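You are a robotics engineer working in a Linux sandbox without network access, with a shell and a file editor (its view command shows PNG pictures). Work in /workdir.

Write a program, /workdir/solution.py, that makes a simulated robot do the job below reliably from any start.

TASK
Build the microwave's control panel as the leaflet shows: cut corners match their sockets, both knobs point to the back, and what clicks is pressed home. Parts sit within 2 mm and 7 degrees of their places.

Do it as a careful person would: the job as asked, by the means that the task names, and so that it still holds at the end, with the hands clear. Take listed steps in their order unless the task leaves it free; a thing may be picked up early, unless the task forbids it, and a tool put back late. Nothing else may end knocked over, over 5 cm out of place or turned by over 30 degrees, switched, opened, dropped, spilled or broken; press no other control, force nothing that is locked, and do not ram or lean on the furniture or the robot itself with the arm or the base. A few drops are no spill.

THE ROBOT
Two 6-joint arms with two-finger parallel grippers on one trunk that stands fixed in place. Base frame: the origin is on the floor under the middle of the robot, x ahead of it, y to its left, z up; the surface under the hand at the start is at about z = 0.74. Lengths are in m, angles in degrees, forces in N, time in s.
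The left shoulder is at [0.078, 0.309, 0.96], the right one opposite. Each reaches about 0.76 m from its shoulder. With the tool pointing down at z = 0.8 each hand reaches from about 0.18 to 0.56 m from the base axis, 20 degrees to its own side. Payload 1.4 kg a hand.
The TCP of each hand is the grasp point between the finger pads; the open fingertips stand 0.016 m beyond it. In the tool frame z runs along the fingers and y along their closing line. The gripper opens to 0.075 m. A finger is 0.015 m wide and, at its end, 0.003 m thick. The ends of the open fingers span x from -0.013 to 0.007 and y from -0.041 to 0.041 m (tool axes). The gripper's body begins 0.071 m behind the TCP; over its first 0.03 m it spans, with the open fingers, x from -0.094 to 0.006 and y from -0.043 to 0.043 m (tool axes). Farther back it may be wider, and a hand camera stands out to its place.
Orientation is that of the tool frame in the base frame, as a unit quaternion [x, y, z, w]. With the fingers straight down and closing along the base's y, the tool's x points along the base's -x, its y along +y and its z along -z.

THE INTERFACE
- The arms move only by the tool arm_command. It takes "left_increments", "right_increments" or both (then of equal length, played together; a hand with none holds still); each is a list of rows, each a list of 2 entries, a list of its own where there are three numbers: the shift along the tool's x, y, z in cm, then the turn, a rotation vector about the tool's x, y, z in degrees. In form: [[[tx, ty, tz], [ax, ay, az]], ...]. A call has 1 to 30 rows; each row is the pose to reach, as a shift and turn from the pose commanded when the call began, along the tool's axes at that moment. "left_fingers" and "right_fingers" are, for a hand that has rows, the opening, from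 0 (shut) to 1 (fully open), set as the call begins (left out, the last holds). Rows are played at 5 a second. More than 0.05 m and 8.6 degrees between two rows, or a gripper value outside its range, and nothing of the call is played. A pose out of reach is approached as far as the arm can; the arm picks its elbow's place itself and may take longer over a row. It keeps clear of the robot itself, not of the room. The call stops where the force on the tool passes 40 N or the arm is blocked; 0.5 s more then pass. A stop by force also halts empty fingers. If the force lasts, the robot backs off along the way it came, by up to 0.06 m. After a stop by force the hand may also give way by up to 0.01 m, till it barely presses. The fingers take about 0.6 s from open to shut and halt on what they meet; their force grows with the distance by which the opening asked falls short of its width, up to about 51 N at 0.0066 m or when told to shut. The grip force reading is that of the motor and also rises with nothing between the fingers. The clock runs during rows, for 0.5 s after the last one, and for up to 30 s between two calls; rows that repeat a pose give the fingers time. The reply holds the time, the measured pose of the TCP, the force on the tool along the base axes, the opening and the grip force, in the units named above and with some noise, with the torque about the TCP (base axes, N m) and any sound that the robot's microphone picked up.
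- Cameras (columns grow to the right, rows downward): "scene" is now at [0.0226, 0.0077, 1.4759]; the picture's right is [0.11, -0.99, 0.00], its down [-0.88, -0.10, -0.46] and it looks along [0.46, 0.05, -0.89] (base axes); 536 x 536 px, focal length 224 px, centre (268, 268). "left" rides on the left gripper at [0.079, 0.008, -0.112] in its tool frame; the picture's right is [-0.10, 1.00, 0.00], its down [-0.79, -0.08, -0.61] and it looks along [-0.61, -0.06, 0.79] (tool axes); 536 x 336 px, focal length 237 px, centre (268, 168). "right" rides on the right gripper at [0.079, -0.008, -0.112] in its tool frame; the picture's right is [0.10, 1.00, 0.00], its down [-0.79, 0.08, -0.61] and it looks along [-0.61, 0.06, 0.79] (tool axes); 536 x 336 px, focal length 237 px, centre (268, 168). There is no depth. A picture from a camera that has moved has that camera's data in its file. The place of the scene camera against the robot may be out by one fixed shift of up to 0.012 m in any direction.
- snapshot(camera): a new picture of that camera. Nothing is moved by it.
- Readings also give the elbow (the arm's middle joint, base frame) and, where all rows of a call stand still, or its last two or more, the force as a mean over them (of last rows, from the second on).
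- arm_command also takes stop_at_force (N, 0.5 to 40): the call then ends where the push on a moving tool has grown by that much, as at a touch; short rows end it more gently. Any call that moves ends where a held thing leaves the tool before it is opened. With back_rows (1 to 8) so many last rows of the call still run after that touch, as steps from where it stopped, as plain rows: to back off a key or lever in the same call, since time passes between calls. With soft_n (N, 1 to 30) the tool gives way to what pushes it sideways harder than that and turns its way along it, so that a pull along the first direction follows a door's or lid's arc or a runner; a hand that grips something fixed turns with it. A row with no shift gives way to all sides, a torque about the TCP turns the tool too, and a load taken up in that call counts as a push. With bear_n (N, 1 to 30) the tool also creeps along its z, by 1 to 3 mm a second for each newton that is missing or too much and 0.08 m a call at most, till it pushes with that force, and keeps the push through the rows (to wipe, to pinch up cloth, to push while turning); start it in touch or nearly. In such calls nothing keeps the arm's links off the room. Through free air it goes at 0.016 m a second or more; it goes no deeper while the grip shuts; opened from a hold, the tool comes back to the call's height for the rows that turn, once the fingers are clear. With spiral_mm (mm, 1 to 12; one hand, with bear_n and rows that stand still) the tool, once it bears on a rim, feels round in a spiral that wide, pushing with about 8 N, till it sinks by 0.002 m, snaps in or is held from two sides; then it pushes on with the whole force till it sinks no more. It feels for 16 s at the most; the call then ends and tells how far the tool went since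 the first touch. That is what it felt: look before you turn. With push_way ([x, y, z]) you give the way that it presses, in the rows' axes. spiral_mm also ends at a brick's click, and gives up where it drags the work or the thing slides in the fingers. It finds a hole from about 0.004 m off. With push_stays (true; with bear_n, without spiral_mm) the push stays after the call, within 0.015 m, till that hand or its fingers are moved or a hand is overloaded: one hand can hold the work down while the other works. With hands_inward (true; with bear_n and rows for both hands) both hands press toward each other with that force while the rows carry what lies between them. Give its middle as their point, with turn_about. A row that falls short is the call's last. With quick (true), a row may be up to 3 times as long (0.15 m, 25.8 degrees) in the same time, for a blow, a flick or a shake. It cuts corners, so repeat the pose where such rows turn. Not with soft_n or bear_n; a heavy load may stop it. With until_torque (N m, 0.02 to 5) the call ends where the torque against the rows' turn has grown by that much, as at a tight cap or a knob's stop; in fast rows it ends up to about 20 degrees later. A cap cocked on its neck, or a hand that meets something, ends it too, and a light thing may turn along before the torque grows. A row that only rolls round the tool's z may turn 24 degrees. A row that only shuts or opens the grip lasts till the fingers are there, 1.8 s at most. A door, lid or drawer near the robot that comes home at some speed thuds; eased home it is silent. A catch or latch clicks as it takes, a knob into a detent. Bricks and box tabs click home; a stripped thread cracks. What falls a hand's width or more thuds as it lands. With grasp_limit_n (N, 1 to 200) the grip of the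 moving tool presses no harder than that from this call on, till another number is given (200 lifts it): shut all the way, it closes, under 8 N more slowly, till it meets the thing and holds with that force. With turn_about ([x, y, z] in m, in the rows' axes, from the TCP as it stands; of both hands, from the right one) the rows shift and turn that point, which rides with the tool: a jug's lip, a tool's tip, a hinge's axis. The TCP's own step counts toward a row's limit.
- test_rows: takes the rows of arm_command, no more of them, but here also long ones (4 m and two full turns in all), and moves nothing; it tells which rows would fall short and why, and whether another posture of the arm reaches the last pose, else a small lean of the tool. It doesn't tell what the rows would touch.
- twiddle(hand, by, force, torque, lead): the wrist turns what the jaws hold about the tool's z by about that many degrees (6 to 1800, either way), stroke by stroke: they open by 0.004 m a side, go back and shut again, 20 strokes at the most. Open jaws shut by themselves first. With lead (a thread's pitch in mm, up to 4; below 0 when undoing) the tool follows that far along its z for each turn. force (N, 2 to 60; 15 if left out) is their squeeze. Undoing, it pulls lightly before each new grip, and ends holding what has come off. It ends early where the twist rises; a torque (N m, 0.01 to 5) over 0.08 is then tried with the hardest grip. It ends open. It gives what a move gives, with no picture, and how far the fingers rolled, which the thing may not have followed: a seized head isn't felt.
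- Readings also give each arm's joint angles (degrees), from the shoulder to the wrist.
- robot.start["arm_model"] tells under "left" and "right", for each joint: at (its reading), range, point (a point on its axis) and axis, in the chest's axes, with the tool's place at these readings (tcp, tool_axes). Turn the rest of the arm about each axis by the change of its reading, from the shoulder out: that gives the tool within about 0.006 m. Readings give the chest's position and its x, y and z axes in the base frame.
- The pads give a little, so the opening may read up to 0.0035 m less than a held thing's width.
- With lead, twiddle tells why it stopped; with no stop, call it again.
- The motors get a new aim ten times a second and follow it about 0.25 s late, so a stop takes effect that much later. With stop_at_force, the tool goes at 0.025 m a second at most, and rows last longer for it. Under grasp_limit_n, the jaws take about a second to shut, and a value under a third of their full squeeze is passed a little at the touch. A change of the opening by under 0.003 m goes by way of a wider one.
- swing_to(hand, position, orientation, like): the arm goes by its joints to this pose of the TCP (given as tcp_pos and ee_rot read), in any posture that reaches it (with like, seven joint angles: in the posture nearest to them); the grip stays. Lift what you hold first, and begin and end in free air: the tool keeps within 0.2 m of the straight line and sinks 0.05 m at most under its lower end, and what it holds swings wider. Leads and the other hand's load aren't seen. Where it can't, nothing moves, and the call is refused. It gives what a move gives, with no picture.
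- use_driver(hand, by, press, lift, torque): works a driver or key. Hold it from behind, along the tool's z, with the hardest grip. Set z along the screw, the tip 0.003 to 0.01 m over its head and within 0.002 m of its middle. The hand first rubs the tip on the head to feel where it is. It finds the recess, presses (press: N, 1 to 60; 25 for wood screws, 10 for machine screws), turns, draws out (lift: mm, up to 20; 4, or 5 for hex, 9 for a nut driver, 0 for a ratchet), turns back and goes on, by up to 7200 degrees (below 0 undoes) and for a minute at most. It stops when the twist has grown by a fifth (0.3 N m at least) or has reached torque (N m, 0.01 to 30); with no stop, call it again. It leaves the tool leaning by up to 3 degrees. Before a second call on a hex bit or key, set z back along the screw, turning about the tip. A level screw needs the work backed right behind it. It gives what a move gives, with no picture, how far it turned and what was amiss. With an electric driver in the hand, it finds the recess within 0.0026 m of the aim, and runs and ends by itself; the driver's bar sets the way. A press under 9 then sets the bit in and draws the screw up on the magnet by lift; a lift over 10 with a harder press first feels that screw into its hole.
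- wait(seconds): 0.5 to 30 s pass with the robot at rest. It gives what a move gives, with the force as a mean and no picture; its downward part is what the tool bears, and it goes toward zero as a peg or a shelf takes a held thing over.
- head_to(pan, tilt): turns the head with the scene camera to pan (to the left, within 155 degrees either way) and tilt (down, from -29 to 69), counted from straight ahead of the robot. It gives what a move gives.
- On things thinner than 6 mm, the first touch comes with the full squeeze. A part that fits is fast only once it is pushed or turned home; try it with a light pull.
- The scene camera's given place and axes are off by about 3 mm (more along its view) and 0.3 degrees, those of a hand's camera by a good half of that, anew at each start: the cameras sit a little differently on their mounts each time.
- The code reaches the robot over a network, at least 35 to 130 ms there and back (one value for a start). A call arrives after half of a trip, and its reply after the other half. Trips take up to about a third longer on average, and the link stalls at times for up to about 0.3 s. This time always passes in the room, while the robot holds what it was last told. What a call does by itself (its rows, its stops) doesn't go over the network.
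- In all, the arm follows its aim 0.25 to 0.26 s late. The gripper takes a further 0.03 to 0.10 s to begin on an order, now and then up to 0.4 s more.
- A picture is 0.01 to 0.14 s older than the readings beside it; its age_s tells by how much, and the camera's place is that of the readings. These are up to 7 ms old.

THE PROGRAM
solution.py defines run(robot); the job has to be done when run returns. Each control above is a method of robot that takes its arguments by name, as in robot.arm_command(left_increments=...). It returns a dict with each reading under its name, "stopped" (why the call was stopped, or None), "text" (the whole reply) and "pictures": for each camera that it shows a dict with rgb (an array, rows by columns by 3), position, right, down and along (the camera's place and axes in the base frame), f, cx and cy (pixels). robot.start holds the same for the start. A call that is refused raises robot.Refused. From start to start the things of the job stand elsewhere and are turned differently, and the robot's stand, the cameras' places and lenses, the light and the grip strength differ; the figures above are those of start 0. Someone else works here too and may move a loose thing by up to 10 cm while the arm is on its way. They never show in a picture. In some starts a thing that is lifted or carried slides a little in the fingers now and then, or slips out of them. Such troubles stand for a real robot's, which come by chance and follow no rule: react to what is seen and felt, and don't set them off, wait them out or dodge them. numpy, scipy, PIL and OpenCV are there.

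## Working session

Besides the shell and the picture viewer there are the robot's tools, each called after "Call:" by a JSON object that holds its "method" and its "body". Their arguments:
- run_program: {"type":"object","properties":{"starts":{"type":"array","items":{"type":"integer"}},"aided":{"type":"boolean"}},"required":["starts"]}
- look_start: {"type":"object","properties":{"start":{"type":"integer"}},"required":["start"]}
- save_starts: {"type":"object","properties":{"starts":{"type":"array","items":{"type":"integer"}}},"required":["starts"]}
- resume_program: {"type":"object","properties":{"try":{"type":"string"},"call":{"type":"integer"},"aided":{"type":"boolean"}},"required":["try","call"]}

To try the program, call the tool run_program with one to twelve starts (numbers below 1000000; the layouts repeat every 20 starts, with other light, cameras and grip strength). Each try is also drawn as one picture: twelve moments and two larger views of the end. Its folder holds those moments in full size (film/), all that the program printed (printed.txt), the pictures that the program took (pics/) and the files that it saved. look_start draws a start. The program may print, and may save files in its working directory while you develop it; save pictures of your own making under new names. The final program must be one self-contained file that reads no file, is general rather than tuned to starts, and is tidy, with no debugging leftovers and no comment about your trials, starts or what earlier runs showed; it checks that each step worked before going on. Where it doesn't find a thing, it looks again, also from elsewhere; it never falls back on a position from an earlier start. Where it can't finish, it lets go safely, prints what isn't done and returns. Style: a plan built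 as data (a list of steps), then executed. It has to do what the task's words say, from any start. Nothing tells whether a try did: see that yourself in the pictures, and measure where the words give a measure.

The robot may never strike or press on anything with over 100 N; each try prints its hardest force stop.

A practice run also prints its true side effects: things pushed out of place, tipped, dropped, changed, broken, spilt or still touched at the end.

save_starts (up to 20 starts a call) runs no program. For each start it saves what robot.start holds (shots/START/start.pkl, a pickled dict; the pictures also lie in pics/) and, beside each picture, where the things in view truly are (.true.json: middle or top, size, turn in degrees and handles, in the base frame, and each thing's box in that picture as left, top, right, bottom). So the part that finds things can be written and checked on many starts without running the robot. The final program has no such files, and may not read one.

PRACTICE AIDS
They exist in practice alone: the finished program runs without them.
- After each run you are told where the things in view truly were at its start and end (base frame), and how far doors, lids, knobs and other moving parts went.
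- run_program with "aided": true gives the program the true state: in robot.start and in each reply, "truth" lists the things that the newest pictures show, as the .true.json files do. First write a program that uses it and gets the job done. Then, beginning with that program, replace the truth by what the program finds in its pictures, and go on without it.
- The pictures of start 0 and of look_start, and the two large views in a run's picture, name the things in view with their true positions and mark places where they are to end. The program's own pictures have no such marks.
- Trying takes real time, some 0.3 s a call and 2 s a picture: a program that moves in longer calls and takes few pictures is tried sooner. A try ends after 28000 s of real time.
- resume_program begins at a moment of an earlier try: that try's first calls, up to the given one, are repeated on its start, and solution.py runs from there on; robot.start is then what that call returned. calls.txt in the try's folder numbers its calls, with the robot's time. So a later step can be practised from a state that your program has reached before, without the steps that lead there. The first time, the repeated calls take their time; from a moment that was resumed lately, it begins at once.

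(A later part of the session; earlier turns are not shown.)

```bash
cd /workdir; cat src/g_seeing.py src/h_planning.py
```

```text
# ---------------------------------------------------------------- finding things in pictures

WORK_AREA = np.array([[175.0, -640.0], [815.0, 640.0]])


class Colours:
    """Sorts the pixels that show the free table, or something on it, by how they differ from the table around them.

    A white sheet that runs out over the table's back edge is the leaflet, and is left out.
    """

    def __init__(self, view, hidden):
        self.view = view
        grid = np.stack(np.meshgrid(*(np.arange(n, dtype='f4') for n in view.size)), -1)
        ground = view.ground(grid, 15.0)[..., :2]
        self.open = ((ground > WORK_AREA[0]) & (ground < WORK_AREA[1])).all(-1) & ~view.cover(view.blockers + hidden, 3)
        soft = cv2.GaussianBlur(view.tone, (0, 0), 0.7)
        bluish = self.open & (soft[..., 1] < np.percentile(soft[self.open][:, 1] if self.open.any() else 0, 30) + 0.1)
        usual = np.median(soft[bluish], 0) if bluish.any() else tone(RGB[0])
        plain = (self.open & (np.abs(soft - usual) < [0.6, 0.12, 0.06]).all(-1)).astype('f4')[..., None]
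        table = ((cv2.blur(soft * plain, (61, 61)) + 0.03 * usual) / (cv2.blur(plain, (61, 61))[..., None] + 0.03))
        light, warm, green = np.moveaxis(soft - table, -1, 0)
        neutral = (warm < 0.4) & (np.abs(green) < 0.3)
        classes = dict(red=green < -0.25, green=green > 0.42, warm=(warm > 0.62) & (green > -0.25), blue=warm < -0.25,
                       zinc=(warm > 0.36) & (warm < 0.68) & (np.abs(green) < 0.2), white=neutral & (warm > 0.1) & (light > 0.03),
                       dark=neutral & (light < -0.1) & ((warm > 0.11) | (light < -0.75)))
        for contour in cv2.findContours((classes['white'] & self.open).astype('u1'), cv2.RETR_EXTERNAL, cv2.CHAIN_APPROX_NONE)[0]:
            if (ground[contour[:, 0, 1], contour[:, 0, 0], 0] > WORK_AREA[1, 0] - 12).sum() > 40:
                self.open = cv2.drawContours(self.open.astype('u1'), [contour], 0, 0, cv2.FILLED) > 0
        self.classes = {name: mask & self.open for name, mask in classes.items()}
        self.filled = self.open & (np.any(list(classes.values()), 0) | (warm > 0.12))

    def blobs(self, colour):
        """The pixels of each patch of that colour, with its holes filled."""
        mask = cv2.morphologyEx(self.classes[colour].astype('u1'), cv2.MORPH_OPEN, np.ones((2, 2), 'u1'), anchor=(0, 0))
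        mask = cv2.morphologyEx(mask, cv2.MORPH_CLOSE, np.ones((3, 3), 'u1'))
        for contour in cv2.findContours(mask, cv2.RETR_EXTERNAL, cv2.CHAIN_APPROX_SIMPLE)[0]:
            if cv2.contourArea(contour) > 14:
                patch = cv2.drawContours(np.zeros_like(mask), [contour], 0, 1, cv2.FILLED)
                yield np.argwhere(patch)[:, ::-1].astype(float)

    def agreement(self, kind, pose, blob=None):
        """The share of the part's outline that is in the open, and how well that share is filled by the blob alone."""
        outline = self.view.cover([(kind.shape, inv(self.view.pose) @ pose)])
        uv = self.view.pixel(apply(pose, kind.shape.corners))
        seen = outline & self.open
        shown = seen.sum() / max(1, outline.sum()) * self.view.inside(uv, 0).mean()
        if not seen.any():
            return 0.0, 0.0
        inner = cv2.erode(seen.astype('u1'), np.ones((3, 3), 'u1')) > 0
        match = self.filled[inner if inner.any() else seen].mean()
        if blob is not None:
            match *= outline[blob[:, 1].astype(int), blob[:, 0].astype(int)].mean()
        return shown, match


def best_placings(colours, kind, poses, shifts):
    """For each pose, its shift along the table at which the picture changes colour most as the part's edges would make it."""
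    view, found = colours.view, []
    scale = np.array([0.7, 1.2, 1.2], 'f4')
    blur = max(0.8, 1.0 * view.focus / np.linalg.norm(poses[0][:3, 3] - view.pose[:3, 3]))
    soft = cv2.GaussianBlur(np.dstack([view.tone, colours.open.astype('f4')]), (0, 0), blur * 0.7)
    for pose in poses:
        edges = Edges(view, kind.shape, inv(view.pose) @ pose, margin=-400)
        chosen = np.flatnonzero(edges.painted)
        chosen = chosen[::len(chosen) // 130 + 1]
        if len(chosen) < 8:
            continue
        paints, normal = edges.paints[:, chosen], edges.normal[chosen]
        way = unit((tone(RGB)[paints[1]] - tone(RGB)[paints[0]]) * scale) * scale
        uv = view.project(edges.P[chosen] + (shifts @ view.pose[:3, :3])[:, None])
        after, before = sample(soft, uv + blur * normal), sample(soft, uv - blur * normal)
        step = np.tanh(((after - before)[..., :3] * way).sum(2) / 0.25)
        score = np.where(view.inside(uv) & (np.minimum(after, before)[..., 3] > 0.9), step - 0.15, 0).mean(1)
        found.append((score.max(), frame(shifts[score.argmax()]) @ pose))
    return [pose for _, pose in sorted(found, key=lambda entry: -entry[0])]


def refit(view, kind, pose, blockers=(), reaches=(3, 2)):
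    """Fits a part that stands level, near that pose and at its height."""
    prior = knowledge(4, 4, 0.4, 0.2, 0.2, 8)
    fit = fit_edges(view, kind.shape, inv(view.pose) @ pose, prior, blockers, reaches)
    if kind in KNOBS:
        fit = fit_edges(view, kind.shape, by_pointer(view, kind, fit.pose), prior, blockers, reaches)
        fit.pose = by_pointer(view, kind, fit.pose, 10)
    fit.pose = view.pose @ fit.pose
    return fit


def by_pointer(view, kind, T, within=180):
    """A knob's pose before the camera, turned along the dark line on its top; the line need not quite meet the middle."""
    line = np.array([(0, share * kind.size[0], kind.size[2]) for share in np.linspace(0.17, 0.42, 14)])

    def darkness(poses):
        left, middle, right = (sample(view.tone, view.project(apply(poses, line + [x, 0, 0])))[..., 0] for x in (-2, 0, 2))
        return np.minimum(left, right) - middle, (left + right) / 2 - middle

    turned = T @ frame(yaw=np.arange(-within, within, 2.0))
    T = turned[np.median(darkness(turned)[0], 1).argmax()]
    yaws, offsets, _ = lattice(np.arange(-9, 9, 0.5), np.arange(-1.5, 1.51, 0.1), [0]).T
    score = darkness(T @ frame(yaw=yaws) @ frame(np.outer(offsets, [1, 0, 0])))[1].mean(1)
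    weights = np.exp(60 * score / max(score.max(), 0.05) - 0.5 * (offsets / 0.5) ** 2)
    return T @ frame(yaw=weights @ yaws / weights.sum())


def recognise(view, kind, pose, blockers=()):
    """Fits a part near a known pose by its edges alone, as glare can wash out its colour, and tries which way round it lies."""
    edges = Edges(view, kind.shape, inv(view.pose) @ pose, view.blockers + list(blockers))
    if len(edges.uv) < 12:
        return Fit(pose, None, 0.0, 0)
    shifts = lattice(np.arange(-12, 12.1, 1.0), np.arange(-12, 12.1, 1.0), [0])
    uv = view.project(edges.P + (shifts @ view.pose[:3, :3])[:, None])
    soft = cv2.GaussianBlur(view.tone, (0, 0), 0.8)
    score = np.tanh(np.linalg.norm(sample(soft, uv + 1.2 * edges.normal) - sample(soft, uv - 1.2 * edges.normal), axis=2) / 0.25).mean(1)
    starts = [pose, *frame(shifts[score.argmax()]) @ pose @ frame(yaw=np.array([0, -7, 7] if kind is not FASCIA else [0]))]
    best = max((refit(view, kind, start, blockers, (4, 3, 2)) for start in starts), key=lambda fit: fit.support)
    if kind in KNOBS:
        return best
    others = [refit(view, kind, best.pose @ frame(yaw=yaw), blockers) for yaw in range(90, int(kind.period), 90)]
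    note('  recognise', kind.name, gap(pose, best.pose), best.support, [o.support for o in others])  #D
    return max([best, *others], key=lambda fit: fit.support + 0.02 * (fit is best))


def match(colours, kind, blob, height=0.0):
    """The best reading of a blob as a part of that kind standing at that height, or None."""
    view = colours.view
    waist = height + 0.6 * min(kind.size[2], 22)
    points = view.ground(blob, waist)
    middle = np.r_[points[:, :2].mean(0), height]
    outline = np.argwhere(view.cover([(kind.shape, inv(view.pose) @ frame(middle))]))[:, ::-1]
    if not len(outline) or not (0.05 if kind is FASCIA else 0.22) < len(blob) / len(outline) < (4 if kind in (FASCIA, FUSE) else 2.3):
        return None
    middle[:2] += (middle[:2] - view.ground(outline, waist)[:, :2].mean(0)).clip(-6, 6)
    sight = middle - view.pose[:3, 3]
    axis = np.degrees(np.arctan2(sight[1], sight[0]))
    along, across, yaws = np.arange(-16, 11, 2.0), np.arange(-7.5, 8, 1.5), np.arange(0, kind.period, 360 if kind.round else 12)
    if kind is FASCIA:
        values, vectors = np.linalg.eigh(np.cov(points[:, :2].T))
        if values[1] < 15 ** 2:
            return None
        axis = np.degrees(np.arctan2(*vectors[::-1, 1]))
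        (x, y), sides, angle = cv2.minAreaRect(points[:, :2].astype('f4'))
        axis = angle + 90 * round(wrap(axis - angle, 180) / 90)
        spare = max(15, 175 - max(sides) / 2)
        middle, along, across = np.array([x, y, height]), np.arange(-spare, spare, 3), np.arange(-15, 16, 2.5)
        yaws = np.add.outer([0, 180], [-3, -1.5, 0, 1.5, 3]).ravel() + axis
    shifts = apply(frame(yaw=axis), [(x, y, 0) for x in along for y in across])
    best = None
    for pose in best_placings(colours, kind, frame(middle, yaw=yaws), shifts)[:3]:
        fit = refit(view, kind, pose)
        shown, agreement = colours.agreement(kind, fit.pose, blob)
        score = fit.support * agreement * min(1, shown / (0.45 if kind is FASCIA else 0.8))
        if best is None or score > best.score:
            best = Thing(kind, fit.pose, score, np.linalg.norm(fit.pose[:3, 3] - view.pose[:3, 3]))
    return best


class Bench:
    """What is known of the table: the arms' calibration, the board's place and the parts."""

    def __init__(self, robot):
        self.robot, self.sounds = robot, []
        self.arms = [Arm(robot, side, self.sounds) for side in ('left', 'right')]
        self.board, self.board_sigmas, self.covariance = None, (30, 30, 5), None
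        self.things, self.missed = [], {}
        self.rng = np.random.default_rng(0)

    def loose(self):
        return [thing for thing in self.things if not thing.fitted and all(arm.held is not thing for arm in self.arms)]

    def forget(self, thing, near):
        """Strikes a thing off the list, noting where to look for it."""
        self.things.remove(thing)
        self.missed[thing.kind] = near

    def place_of(self, thing):
        return next((arm.pose @ arm.in_hand for arm in self.arms if arm.held is thing), thing.pose)

    def in_the_way(self, view, things):
        return [(thing.kind.shape, inv(view.pose) @ self.place_of(thing)) for thing in things]

    def look(self, arm, anchor=True, learn=True):
        """A picture from that arm's camera, posed by the board where it shows and else by the arm's readings."""
        picture = self.robot.snapshot(camera=arm.side)
        trace_truth(picture)  #D
        hand = inv(arm.mount)
        view = View(picture['pictures'][arm.side], arm.pose @ arm.mount, [(fingers(arm.opening), hand), (palm(arm.opening), hand)])
        if self.board is None:
            self.board = self.spot_board(view)
        view.anchored = anchor and self.board is not None and self.anchor(arm, view, learn)
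        view.to_arm = arm.pose @ arm.mount @ inv(view.pose)
        if not any(other.sightings for other in self.arms):
            self.board = None
        trace_view(self, arm, view)  #D
        return view

    def find_mount(self, arm):
        """Corrects the camera's given place on the hand by where it sees the fingers."""
        picture = self.robot.snapshot(camera=arm.side)['pictures'][arm.side]
        DBG['calls'] += 1  #D
        hand, shape = inv(arm.given_mount), fingers(arm.opening, 1.5)
        view = View(picture, arm.pose @ arm.given_mount, [(palm(arm.opening), hand)])
        prior = carry_over(hand).T @ knowledge(1.5, 1.5, 3, 0.2, 0.2, 0.2) @ carry_over(hand)
        near = search_edges(view, shape, hand, np.linalg.inv(prior), self.rng)
        fit = fit_edges(view, shape, near, prior, reaches=(5, 3, 2.5), expected=hand, by_paint=True)
        note('mount', arm.side, gap(arm.given_mount, inv(fit.pose)), fit.support)  #D
        if fit.support > 0.55:
            arm.given_mount = inv(fit.pose)
        return fit.support > 0.55

    @staticmethod
    def spot_board(view):
        """A first guess at the board's place, from a green patch of its size."""
        green = cv2.morphologyEx((view.tone[..., 2] > 0.3).astype('u1'), cv2.MORPH_CLOSE, np.ones((7, 7), 'u1'))
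        for contour in sorted(cv2.findContours(green, cv2.RETR_EXTERNAL, cv2.CHAIN_APPROX_NONE)[0], key=cv2.contourArea)[:-4:-1]:
            (x, y), sides, angle = cv2.minAreaRect(view.ground(contour[:, 0], BOARD_TOP)[:, :2].astype('f4'))
            if 260 < max(sides) < 400 and 35 < min(sides) < 110:
                return frame([x, y, BOARD_TOP], yaw=wrap(angle + 90 * (sides[1] > sides[0]) + 90, 180) - 90)
        return None

    def doubt(self, arm):
        """The covariance of a nudge of the arm's camera, as its calibration has it."""
        first = len(ERROR_SIGMAS) * self.arms.index(arm)
        own = slice(first, first + len(ERROR_SIGMAS))
        spread = np.diag(ERROR_SIGMAS ** 2) if self.covariance is None else self.covariance[own, own]
        J = gap(arm.pose @ arm.mount, arm.camera_for(arm.q, arm.aim, arm.errors + 1e-3 * np.eye(len(ERROR_SIGMAS)))) / 1e-3
        return 2 * J.T @ spread @ J + np.diag([1, 1, 1, 0.25, 0.25, 0.25]) ** 2

    def anchor(self, arm, view, learn):
        T = inv(view.pose) @ self.board
        blockers = self.in_the_way(view, [thing for thing in self.things if apart(self.place_of(thing), self.board) < 260])
        edges = Edges(view, BOARD, T, view.blockers + blockers)
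        if len(edges.uv) < 100 or np.median(edges.P[:, 2]) > 400:
            return False
        across = carry_over(inv(T))
        spread = across @ self.doubt(arm) @ across.T
        if not any(other.sightings for other in self.arms):
            spread = np.diag([12, 12, 15, 4, 4, 3]) ** 2
        elif not arm.sightings:
            spread += np.diag([15, 15, 0, 0, 0, 3]) ** 2
        vague = np.median((edges.J @ spread * edges.J).sum(1)) > 2.5 ** 2
        for attempt in range(5 if vague else 2):
            near = search_edges(view, BOARD, T, spread * (1 if vague else 4), self.rng, blockers) if vague or attempt else T
            fit = fit_edges(view, BOARD, near, np.linalg.inv(spread), blockers, (4, 3, 2.5) if vague else (4, 2.5), T, True)
            if fit.support > (0.55 if vague or attempt else 0.45):
                break
        else:
            note('no anchor', arm.side, fit.support, fit.count)  #D
            return False
        note('anchor', arm.side, len(arm.sightings), attempt, fit.support, fit.count, gap(arm.pose, self.board @ inv(fit.pose) @ inv(arm.mount)))  #D
        if learn and (not arm.sightings or np.abs(arm.q - arm.sightings[-1][0]).max() > 6):
            across = carry_over(fit.pose)
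            spread = across @ np.linalg.inv(fit.information + 1e-3 * np.eye(6)) @ across.T + np.diag([0.3, 0.3, 0.3, 0.1, 0.1, 0.1]) ** 2
            arm.sightings.append((arm.q, arm.aim, inv(fit.pose), np.linalg.inv(np.linalg.cholesky(spread))))
            del arm.sightings[12:-30]
            self.board, self.covariance = calibrate(self.arms, self.board, self.board_sigmas, 4 if len(arm.sightings) < 6 else 1)
        view.pose = self.board @ inv(fit.pose)
        return True

    def colours(self, view):
        busy = [thing for thing in self.things if thing not in self.loose()]
        T = inv(view.pose) @ self.board
        return Colours(view, [(BOARD, T), (BOLT_TABS, T)] + self.in_the_way(view, busy))

    def survey(self, view):
        """Brings the list of loose things up to date."""
        colours = self.colours(view)
        eye = view.pose[:3, 3]
        for thing in self.loose():
            if np.linalg.norm(thing.pose[:3, 3] - eye) < 1.3 * max(thing.distance, 300):
                shown, filled = colours.agreement(thing.kind, thing.pose)
                if shown > (0.3 if thing.kind is FASCIA else 0.7) and filled < (0.6 if thing.kind is FASCIA else 0.2):
                    note('gone', thing.kind.name, thing.pose[:2, 3])  #D
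                    self.forget(thing, thing.pose)
        known, found = self.loose(), []
        for colour in colours.classes:
            for blob in colours.blobs(colour):
                spot = frame(view.ground(blob.mean(0), 10.0))
                distance = np.linalg.norm(spot[:3, 3] - eye)
                there = [thing for thing in known if covers(thing, spot, 8)]
                if distance > 560 or any(thing.score > 0.5 and thing.distance < 1.35 * distance for thing in there):
                    continue
                readings = [match(colours, kind, blob) for kind in KINDS if kind.colour == colour]
                best = max(filter(None, readings), key=lambda thing: thing.score, default=None)
                if best is not None and best.score > 0.42:
                    note('  saw', best.kind.name, best.pose[:2, 3], yaw_of(best.pose), best.distance, [r.score for r in readings if r])  #D
                    found.append(best)
        found.sort(key=lambda thing: -thing.score * thing.kind.size[:2].prod() ** 0.2)
        kept = []
        for thing in found:
            if not any(clash(thing, other) for other in kept) and self.enter(thing):
                kept.append(thing)
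                if thing.kind is BLOCK:
                    kept += self.find_fuse(view, thing)
        return colours

    def enter(self, new):
        """Takes a sighting into the list, unless a better one stands in its place."""
        rivals = [thing for thing in self.loose() if clash(thing, new)]
        if any(worth(thing) > worth(new) for thing in rivals):
            return False
        self.things = [thing for thing in self.things if thing not in rivals] + [new]
        return True

    def find_fuse(self, view, block):
        fit = refit(view, FUSE, level(block.pose, block.pose[2, 3] + GROOVE))
        note('  fuse', fit.support, gap(block.pose, fit.pose))  #D
        self.things = [thing for thing in self.things if thing.fitted or thing.kind is not FUSE or apart(thing.pose, block.pose) > 30
                       or thing not in self.loose()]
        if fit.support < 0.45 or any(thing.kind is FUSE and thing not in self.loose() for thing in self.things):
            return []
        self.things.append(Thing(FUSE, fit.pose, block.score, block.distance))
        return self.things[-1:]


def worth(thing):
    return thing.score * thing.kind.size[:2].prod() ** 0.15 / max(thing.distance, 200) ** 0.7


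def covers(thing, spot, margin):
    return (np.abs((inv(thing.pose) @ spot)[:2, 3]) < thing.kind.size[:2] / 2 + margin).all()


def clash(a, b):
    if {a.kind, b.kind} == {FUSE, BLOCK} and abs(a.pose[2, 3] - b.pose[2, 3]) > GROOVE / 2:
        return False
    return covers(a, b.pose, b.kind.size[:2].min() / 2 - 3) and covers(b, a.pose, a.kind.size[:2].max() / 2)\
        or covers(b, a.pose, a.kind.size[:2].min() / 2 - 3) and covers(a, b.pose, b.kind.size[:2].max() / 2)


# ---------------------------------------------------------------- planning moves

CELL, GRID_CORNER, GRID_SIZE = 1.0, np.array([0.0, -800.0]), (900, 1600)
TRUNK = Shape([prism(span(-200, 150, -420, 420), 0, 170, 'black')], 0)


class Terrain:
    """The height of what stands on the table, each thing widened by a margin."""

    def __init__(self, board, placed, margin=4.0):
        self.heights = np.zeros(GRID_SIZE, 'f4')
        solids = [apply(T, np.vstack(solid[:2])) for shape, T in [(TRUNK, np.eye(4)), *placed] + ([] if board is None else
                  [(BOARD, board), (CLIPS, board), (BOLT_TABS, board)]) for solid in shape.solids]
        for corners in sorted(solids, key=lambda corners: corners[:, 2].max()):
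            outline = (corners[:, None, :2] + disc(2 * margin, corners=8)).reshape(-1, 2)
            cells = np.round((outline - GRID_CORNER)[:, ::-1] / CELL * 8).astype('i4')
            cv2.fillConvexPoly(self.heights, cv2.convexHull(cells), float(corners[:, 2].max()), shift=3)

    def under(self, points):
        cells = np.round((points[..., :2] - GRID_CORNER) / CELL).astype(int).clip(0, np.array(GRID_SIZE) - 1)
        return self.heights[cells[..., 0], cells[..., 1]]

    def clearance(self, T, points):
        """How far the points of a body at these poses stay above the things, or above the bare table."""
        world = apply(T, points)
        return (world[..., 2] - self.under(world)).min(-1)


def lattice(*axes):
    return np.stack(np.meshgrid(*axes), -1).reshape(-1, 3).astype(float)


HAND_POINTS = np.vstack([lattice([74, 86, 98], [-20, 0, 20], [-106, -134]), lattice([10, 30, 50], [-8, 8], [-108]),
                         lattice([-100, -70, -40, -15, 8], [-46, -23, 0, 23, 46], [-64]), lattice([-75, -12], [-30, 30], [-150, -220])])
FINGER_POINTS = np.array([(x, y, z) for z, back, front, thick in ((16, -7, 5, 3.3), (8, -12, 5.5, 4.3), (0, -17, 6, 5.3), (-14, -26, 7, 7),
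                          (-26, -41, 7, 12), (-38, -56, 7, 17), (-52, -73, 7, 22))
                          for x in (back, (back + front) / 2, front) for y in (0, thick)], float)
PAD = np.array([(x, 0, z) for z in range(16, 0, -1) for x in np.linspace(-7 - 0.62 * (16 - z), 4.6, 12)])


def finger_points(opening):
    half = FINGER_POINTS + [0, opening / 2, 0]
    return np.vstack([half, half * [1, -1, 1]])


def hand_points(opening):
    return np.vstack([HAND_POINTS, finger_points(opening)])


def foot_points(kind):
    width, depth = kind.size[:2]
    return lattice(np.linspace(-width / 2, width / 2, int(width / 11) + 2), np.linspace(-depth / 2, depth / 2, int(depth / 11) + 2), [0])


def travel(arm, goal, terrain, opening=None, headroom=22.0):
    """Goes to a pose by the joints, raised wherever the hand or its load would come near something."""
    if arm.leeway(goal) < -4:
        raise Trouble(f'the {arm.side} arm does not reach there')
    ends = np.array([arm.joints, arm.joints_at(goal)])
    count = int(np.abs(ends[1] - ends[0]).max() / 1.0) + 2
    path = np.linspace(*ends, count)
    points = hand_points(arm.opening) if opening is None else np.vstack([hand_points(arm.opening), hand_points(opening)])
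    if arm.held is not None:
        points = np.vstack([points, apply(arm.in_hand, foot_points(arm.held.kind))])
    points = (points[:, None] + [(0, 0, 0), (7, 7, 0), (-7, -7, 0), (7, -7, 0), (-7, 7, 0)]).reshape(-1, 3)
    poses = arm.pose_at(path)
    along = np.r_[0, np.cumsum(np.linalg.norm(np.diff(apply(poses, points[::20]), axis=0), axis=2).max(1))]
    wanted = np.minimum(headroom, 4 + 0.5 * np.minimum(along, along[-1] - along))
    lift = np.zeros(count)
    for _ in range(3):
        lift += np.maximum(0, wanted - terrain.clearance(arm.pose_at(lifted(path, lift)), points))
        lift = (lift - 0.4 * np.maximum(0, np.abs(along - along[:, None]) - 25)).max(1).clip(0, 160)
    path = np.vstack([lifted(path, lift), ends[1]])
    if not arm.allows(path[np.linspace(0, count, 9).astype(int)[1:]]):
        raise Trouble(f'the {arm.side} arm has no clear way there')
    arm.follow(path, opening)


def lifted(joints, height):
    """The joint angles with the hand raised by about that height from the shoulder, keeping its direction."""
    reach = UPPER_ARM * np.sin(np.radians(joints[:, 1])) + FOREARM * np.sin(np.radians(joints[:, 1] + joints[:, 2] - FOREARM_BEND))
    angle = np.degrees(height / np.maximum(reach, 150))
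    joints = joints + np.outer(angle, [0, -1, 0, 1, 0, 0])
    joints[:, 3] = np.minimum(joints[:, 3], JOINT_HIGH[3] - 5)
    return joints
```

```bash
cd /workdir; cat src/i_routes.py src/j_handling.py
```

```text
# ---------------------------------------------------------------- choosing grips and places to change grip

PITCHES = (-20, -6, 8, 16, 23, 30, 37, 43, 48, 53)
SPOTS = lattice(np.arange(250, 680, 40), np.arange(-440, 441, 40), [0])
HOP = 1.0


def grasp(grip, pitch):
    """The tool pose, in the part's frame, with the pads about the grip's point and the fingertips at their height."""
    R = pointing(grip.heading, pitch)
    pad = PAD @ R.T
    lowest = pad[:, 2].min()
    middle = pad[pad[:, 2] < lowest + 6].mean(0)
    return frame([grip.x - middle[0], -middle[1], grip.tip - lowest], R)


def strain(arm, T, opening, terrain):
    """What it costs to have the hand at these poses; infinite where it is out of reach or would touch something."""
    cost = np.full(len(T), np.inf)
    index = np.flatnonzero(arm.leeway(T) > 3)
    T = T[index]
    leeway = np.minimum(arm.leeway(T), arm.leeway(raised(T, 30)) + 3)
    body = terrain.clearance(T, HAND_POINTS)
    pitch = np.degrees(np.arcsin(-T[:, 2, 0]))
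    cramped = np.maximum(0, 230 - apart(T @ frame(-WRIST_TO_TCP), arm.root)) / 100
    clear = (leeway > 3) & (body > 3) & (terrain.clearance(T, finger_points(opening)) > 0)
    cost[index[clear]] = (((pitch - 19) / 42) ** 2 + np.maximum(0, 1 - leeway / 18) + np.maximum(0, 1 - body / 20) + cramped)[clear]
    return cost


@dataclass(eq=False)
class Hold:
    """A way to hold a part: the arm, the tool's pose in the part's frame, the grip and the cost of going on from there."""
    arm: Arm
    tool: np.ndarray
    grip: Grip
    onward: float = np.inf


class Ground:
    """The table as it is for one part: what else stands there, and the spots where the part could be set down."""

    def __init__(self, bench, kind, others):
        self.kind = kind
        self.table, self.sockets, self.room = (Terrain(bench.board, others, margin) for margin in (3.0, 0.5, 16.0))

    def free_spots(self):
        spots = frame(SPOTS[:, None], yaw=np.arange(0, self.kind.period, 30)).reshape(-1, 4, 4)
        feet = apply(spots, foot_points(self.kind))
        return spots[((self.room.under(feet) == 0) & (feet[..., 0] > 215) & (feet[..., 0] < 710) & (np.abs(feet[..., 1]) < 520)).all(1)]

    def staging(self, hold, spots):
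        return strain(hold.arm, spots @ hold.tool, min(hold.grip.width + 0.9 * hold.grip.room, FULL_OPENING), self.table)

    def hidden(self, pose, camera):
        """Whether something stands between the camera and the part."""
        line = np.linspace(apply(pose, [0, 0, 0.7 * min(self.kind.size[2], 22)]), camera[:3, 3], 40)
        return (line[:, 2] < self.sockets.under(line)).any()

    def rests(self, hold, origin, spots=None, onward=0.0):
        """The best spots to set the held part down: cost, pose and that it is no seat."""
        spots = self.free_spots() if spots is None else spots
        costs = self.staging(hold, spots) + onward + apart(spots, origin) / 1000
        return [(costs[i], spots[i], False) for i in np.argsort(costs)[:12] if np.isfinite(costs[i])]


class Routes(Ground):
    """The cheapest ways to bring a part to one of its seats, setting it down on the table to change grip where that helps."""

    def __init__(self, bench, kind, others, seats):
        super().__init__(bench, kind, others)
        self.seats, self.spots, self.from_spot = seats, None, None
        self.holds = [Hold(arm, grasp(grip, pitch), grip) for arm in bench.arms for grip in kind.grips for pitch in PITCHES]
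        for hold in self.holds:
            hold.onward = self.seating(hold).min()

    def seating(self, hold):
        tools = self.seats @ hold.tool
        tight = self.table.clearance(tools, finger_points(hold.grip.width + 7)) < 0
        return 1.5 * strain(hold.arm, tools, hold.grip.width + 2.5, self.sockets) + 1.4 * tight * (self.kind is not FUSE)

    def widen(self):
        """Adds the ways that lead over the table. Tells whether that is news."""
        if self.spots is not None:
            return False
        self.spots = self.free_spots()
        costs = np.array([self.staging(hold, self.spots) for hold in self.holds])
        onward = np.array([hold.onward for hold in self.holds])
        for _ in range(4):
            self.from_spot = (costs + onward[:, None]).min(0) + HOP * (3 if self.kind is FUSE else 1)
            onward = np.minimum(onward, (costs + self.from_spot).min(1, initial=np.inf))
        for hold, cost in zip(self.holds, onward):
            hold.onward = cost
        return True

    def picks(self, pose):
        """Ways to take the part up, the best first: cost, hold and opening. Fingers set askew turn the part as they shut."""
        found = []
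        skews = np.array([0.0] if self.kind in (FUSE, FASCIA) or self.kind.round else [0, -10, 10, -20, 20, -32, 32])
        for hold in self.holds:
            for room, price in ((1, 0), (0.7, 0.3), (0.45, 0.8)) if np.isfinite(hold.onward) else ():
                openings = np.minimum(hold.grip.width + room * hold.grip.room + 0.3 * np.abs(skews), FULL_OPENING)
                for skew, opening in zip(skews, openings):
                    tool = frame(yaw=skew) @ hold.tool
                    if hold.arm.leeway(pose @ tool) > 3:
                        cost = strain(hold.arm, (pose @ tool)[None], opening, self.table)[0] + price + (abs(skew) / 9) ** 1.3
                        cost += 0.7 * self.hidden(pose, pose @ tool @ hold.arm.given_mount)
                        found.append((cost + hold.onward, Hold(hold.arm, tool, hold.grip), opening))
        found = sorted((entry for entry in found if np.isfinite(entry[0])), key=lambda entry: entry[0])
        return self.picks(pose) if (not found or found[0][0] > HOP + 0.3) and self.widen() else found

    def puts(self, hold, origin):
        """Where to take the held part, the best first: cost, pose and whether that is a seat."""
        found = [(cost, pose, True) for cost, pose in zip(self.seating(hold), self.seats) if np.isfinite(cost)]
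        if not found or min(entry[0] for entry in found) > HOP + 0.6:
            self.widen()
            found += self.rests(hold, origin, self.spots, self.from_spot)
        return sorted(found, key=lambda entry: entry[0])


# ---------------------------------------------------------------- looking about

CALIBRATION_VIEWS = ((0, -10, 15, 230, 33), (30, -45, 10, 200, 30), (60, 25, 22, 190, 40), (80, 0, 0, 200, 22), (10, -15, 38, 180, 58),
                     (-10, -85, 22, 180, 45), (70, 0, 5, 290, 42), (90, 50, 20, 170, 42))
SURVEY_VIEWS = ((0, 10, 85, 80, 0, 0), (55, 5, 95, 70, 0, 0), (30, 25, 75, 65, 0, 0), (0, 30, 70, 60, 0, 0), (-30, 15, 85, 70, 0, 0),
                (-55, 0, 100, 75, 0, 0), (-50, 0, 100, 75, 0, -60))


def placed(things):
    return [(thing.kind.shape, thing.pose) for thing in things]


def terrain_of(bench, margin=4.0):
    held = [arm.held for arm in bench.arms]
    return Terrain(bench.board, placed(thing for thing in bench.things if thing not in held), margin)


def park(bench, arm):
    home = np.array([48 * arm.outward, 0, 100, 65, 0, 0.0])
    if np.abs(arm.joints - home).max() > 6:
        travel(arm, arm.pose_at(home), terrain_of(bench), headroom=50)


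def make_way(bench, arm):
    for other in bench.arms:
        if other is not arm:
            park(bench, other)


def viewpoint(arm, target, heading, pitch, distance, lean):
    """The tool pose whose camera sees the target from that distance, on a line that leans so far from the vertical."""
    R = pointing(heading, pitch)
    eye = target + distance * (turn(2, heading) @ turn(1, -lean))[:, 2]
    return frame(eye - R @ arm.mount[:3, 3], R)


def take_bearings(bench):
    """Finds the board and calibrates both arms on it."""
    for arm in bench.arms:
        bench.find_mount(arm)
        park(bench, arm)
    for arm in bench.arms:
        s = arm.outward
        for y, heading in ((30, -10), (-60, -25), (120, 0)):
            if bench.board is None:
                travel(arm, viewpoint(arm, np.array([520, s * y, 0]), s * heading, 15, 290, 32), terrain_of(bench))
                bench.look(arm)
        for y, heading, pitch, distance, lean in CALIBRATION_VIEWS:
            target = apply(bench.board, [-s * y, 0, 0])
            for more in range(0, 30, 5):
                T = viewpoint(arm, target, s * heading, pitch + more, distance, min(lean + more, 60))
                if arm.leeway(T) > 8:
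                    travel(arm, T, terrain_of(bench), headroom=70)
                    bench.look(arm)
                    break
        park(bench, arm)
    bench.board_sigmas = (0.01, 0.01, 0.001)


def look_around(bench):
    for arm in bench.arms:
        make_way(bench, arm)
        for joints in SURVEY_VIEWS:
            travel(arm, arm.pose_at(np.array(joints) * [arm.outward, 1, 1, 1, -arm.outward, -arm.outward]), terrain_of(bench), headroom=70)
            bench.survey(bench.look(arm))


# ---------------------------------------------------------------- taking up and setting down

HOVER = 45.0


def spread(*sigmas):
    return np.diag(np.array(sigmas, float) ** 2)


def along_sight(eye, pose, sigma):
    """The covariance of a shift of the pose along the line of sight."""
    ray = np.r_[unit(apply(inv(pose), eye)), 0, 0, 0]
    return sigma ** 2 * np.outer(ray, ray)


def refine(view, camera, kind, pose, doubt, blockers=(), blur=0.6):
    """Updates a part's pose and its covariance from a picture taken at that camera pose; its size there may be off by blur pixels.

    Also gives the fit's support, which is not a number where too little of the part shows.
    """
    T = inv(camera) @ pose
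    size_bias = along_sight(camera[:3, 3], pose, blur * T[2, 3] ** 2 / (view.focus * kind.size[:2].mean()))
    prior = np.linalg.inv(doubt)
    fit = fit_edges(view, kind.shape, T, prior, blockers, bias=size_bias + spread(0.05, 0.05, 0.05, 0.5, 0.5, 0.1))
    if kind in KNOBS:
        fit.pose = by_pointer(view, kind, fit.pose, 24)
    return camera @ fit.pose, np.linalg.inv(prior + fit.information), fit.support if fit.count > 30 else np.nan


def nearest_turn(kind, pose, like):
    """The same placing of a symmetric part, turned to be closest to another."""
    angle = yaw_of(like) - yaw_of(pose)
    return pose @ frame(yaw=angle - wrap(angle, kind.period))


def reachable(arm, T, height):
    path = np.vstack([np.linspace(arm.joints, arm.joints_at(raised(T, height + 60)), 5)[1:], arm.joints_at(raised(T, np.array([height, 0]))),
                      arm.joints_at(frame([-8, 0, -6]) @ T)])
    return arm.allows(path)


def rise(arm, height):
    """Lifts the hand straight up, or as nearly so as the arm reaches."""
    T = raised(arm.pose, height)
    if arm.leeway(T) > 0:
        arm.glide(T, learn=False)
    else:
        arm.follow(lifted(arm.joints[None], np.array([height])), pace=0.6, learn=False)
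    if height > 20:
        arm.realign()


def inspect(bench, arm, thing):
    """Looks at a loose part from close by, and returns the view if it lies as known."""
    kind, view = thing.kind, bench.look(arm)
    neighbours = [other for other in bench.things if other is not thing and 20 < apart(bench.place_of(other), thing.pose) < 120]
    fit = recognise(view, kind, thing.pose, bench.in_the_way(view, neighbours))
    note('  inspect', fit.pose[:3, 3], yaw_of(fit.pose), fit.support, truth_at(fit.pose, 25))  #D
    if fit.support < 0.6:
        bench.forget(thing, thing.pose)
        bench.survey(view)
        raise Trouble(f'the {kind.name} is not where it was')
    before, thing.pose = thing.pose, nearest_turn(kind, fit.pose, thing.pose)
    thing.score, thing.distance = fit.support, 200
    if abs(wrap(yaw_of(thing.pose) - yaw_of(before))) > 12:
        raise Trouble(f'the {kind.name} lies another way round')
    return view


def pick(bench, thing, choices):
    """Takes a part up in the first of these ways that the robot allows, and returns the hold as it turned out."""
    kind = thing.kind
    for cost, hold, opening in choices[:12]:
        make_way(bench, hold.arm)
        if reachable(hold.arm, thing.pose @ hold.tool, HOVER):
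            break
    else:
        raise Trouble(f'no hand can take the {kind.name}')
    arm = hold.arm
    note('PICK', kind.name, thing.pose[:2, 3], yaw_of(thing.pose), arm.side, 'cost', cost, 'width', hold.grip.width, 'opening', opening, 'pitch', np.degrees(np.arcsin(-hold.tool[2, 0])), 'heading', wrap(yaw_of(thing.pose @ hold.tool) - 180))  #D
    travel(arm, raised(thing.pose @ hold.tool, HOVER), terrain_of(bench), opening)
    view = inspect(bench, arm, thing)
    doubt = along_sight(view.pose[:3, 3], thing.pose, 1.0 if view.anchored else 2.0) + spread(0.5, 0.5, 0.3, 0.6, 0.6, 2)
    pose = view.to_arm @ thing.pose
    blockers = [other for other in bench.things if other is not thing and 20 < apart(other.pose, pose) < 120]

    def follow_up(motion):
        view = bench.look(arm, anchor=False)
        new, new_doubt, support = refine(view, view.pose, kind, pose, doubt + motion, bench.in_the_way(view, blockers))
        note('  track', gap(pose, new), support, 'z', new[2, 3], 'tool', gap(new @ hold.tool, arm.pose))  #D
        if support < 0.4:
            raise Trouble(f'lost sight of the {kind.name}')
        return new, new_doubt

    arm.settle(raised(level(pose, pose[2, 3]) @ hold.tool, 14), 2.5, 4)
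    pose, doubt = follow_up(spread(0.5, 0.5, 0.3, 0.1, 0.1, 0.3))
    for _ in range(3):
        arm.settle(level(pose, pose[2, 3]) @ hold.tool, 1.8, 1.1)
        pose, doubt = follow_up(spread(0.4, 0.4, 0.25, 0.1, 0.1, 0.3))
        miss = arm.pose[:3, 3] - (pose @ hold.tool)[:3, 3]
        if np.hypot(*miss[:2]) < 2.5 and abs(miss[2]) < 1.5:
            break
    arm.grip(0)
    note('  gripped', arm.opening, arm.reply[f'{arm.side}_grasp_force'])  #D
    if abs(arm.opening + 1.3 - hold.grip.width) > 3.5:
        raise Trouble(f'the fingers missed the {kind.name}')
    arm.held, arm.in_hand = thing, pinched(kind, hold.grip, inv(arm.pose) @ pose)
    arm.hand_doubt = in_pads(arm, np.eye(4), 0.8, 0.3, 0.8, 0.4, 1.0, 0.4) + doubt * np.outer(*2 * [[1, 1, 1, 0, 0, 0]])
    arm.hand_doubt[5, 5] += 25 * kind.round
    arm.hand_doubt[2, 2] -= 0.55
    arm.support = 0.0
    check_hold(arm, bench.look(arm, anchor=False), 0.6)
    rise(arm, 25)
    check_hold(arm, bench.look(arm, anchor=False), 0.6)
    return Hold(arm, inv(arm.in_hand), hold.grip)


def pinched(kind, grip, in_hand):
    """Where shutting fingers leave a part: midway between the pads, with the sides that they meet flat against them."""
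    centre = frame([grip.x, 0, grip.tip + 3])
    T = in_hand @ centre
    across = T[1, :3] * [1, 1, 0]
    across = T[:3, :3] @ unit(across if kind.round else np.round(across))
    axis = np.cross(across, [0, 1, 0])
    return frame(T[:3, 3] * [1, 0, 1], rot(unit(axis) * np.degrees(np.arcsin(np.linalg.norm(axis)))) @ T[:3, :3]) @ inv(centre)


def in_pads(arm, axes, *sigmas):
    """The covariance of the held part's pose for these spreads of a shift and turn between the pads, along axes of the tool."""
    across = carry_over(inv(arm.in_hand) @ frame([0, 0, 11]) @ axes)
    return across @ spread(*sigmas) @ across.T


def check_hold(arm, view, blur=2.5):
    """Measures anew how the part sits in the hand; it may have slid down, or turned about the line between the pads."""
    kind = arm.held.kind
    if arm.opening < 3:
        raise Trouble(f'the {kind.name} slipped out')
    plumb = frame(R=turn(1, np.degrees(np.arctan2(-arm.pose[2, 0], -arm.pose[2, 2]))))
    doubt = arm.hand_doubt + in_pads(arm, plumb, 0.12, 0.08, 0.5, 0.05, 0.6, 0.05) + spread(0, 0, 0, 0, 0, kind.round)
    best = refine(view, arm.mount, kind, arm.in_hand, doubt, blur=blur)
    if best[2] < 0.85 * arm.support:
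        doubt = doubt + in_pads(arm, plumb, 0.7, 0.1, 2, 0.1, 3, 0.1)
        pads = frame([0, 0, 11]) @ plumb
        others = [refine(view, arm.mount, kind, pads @ nudge([0, 0, drop, 0, swing, 0]) @ inv(pads) @ arm.in_hand, doubt, blur=0.6)
                  for drop in (0, 3, -3, 6, 10) for swing in (0, -7, 7, -15, 15)]
        best = max([best, *others], key=lambda found: np.nan_to_num(found[2]) + 0.1 * (found is best))
    note('  in hand', gap(arm.in_hand, best[0]), best[2], 'opening', arm.opening)  #D
    if np.abs(gap(arm.in_hand, best[0]) / [1, 1, 1, 3, 3, 3]).max() > 1.2: note('NOTE slid', np.round(gap(arm.in_hand, best[0])), best[2])  #D
    if best[2] < 0.45:
        raise Trouble(f'the {kind.name} has shifted in the fingers')
    arm.in_hand, arm.hand_doubt = best[:2]
    arm.support = best[2] if best[2] > arm.support else 0.7 * arm.support + 0.3 * np.nan_to_num(best[2], nan=arm.support)


def let_go(bench, hold, pose):
    """Opens the fingers as far as there is room and rises straight up, leaving the part at that pose."""
    arm, terrain = hold.arm, terrain_of(bench, margin=1.5)
    tool = raised(pose @ inv(arm.in_hand), 3)
    openings = np.minimum(hold.grip.width + hold.grip.room * np.array([0.7, 0.5, 0.35, 0.2]), FULL_OPENING)
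    arm.relax()
    arm.held.pose, arm.held = pose, None
    arm.grip(next((opening for opening in openings if terrain.clearance(tool, finger_points(opening)) > 0), openings[-1]))
    rise(arm, 32)


def put(bench, hold, spot):
    """Sets the held part down on the table."""
    arm = hold.arm
    note('PUT', spot[:2, 3], yaw_of(spot))  #D
    travel(arm, raised(spot, 20) @ inv(arm.in_hand), terrain_of(bench))
    view = bench.look(arm)
    check_hold(arm, view)
    down = view.to_arm @ spot @ inv(arm.in_hand)
    arm.work([(3, raised(down, 4), 0 * UP), (3, raised(down, -2), 0 * UP), (3, raised(down, -2), -2 * UP)], foot_of(hold))
    note('  down', gap(view.to_arm @ spot, arm.pose @ arm.in_hand))  #D
    let_go(bench, hold, level(inv(view.to_arm) @ arm.pose @ arm.in_hand))


def foot_of(hold):
    """The point of the held part's foot that lies under the fingers, in the tool's frame."""
    return apply(hold.arm.in_hand, [hold.grip.x, 0, 0])
```

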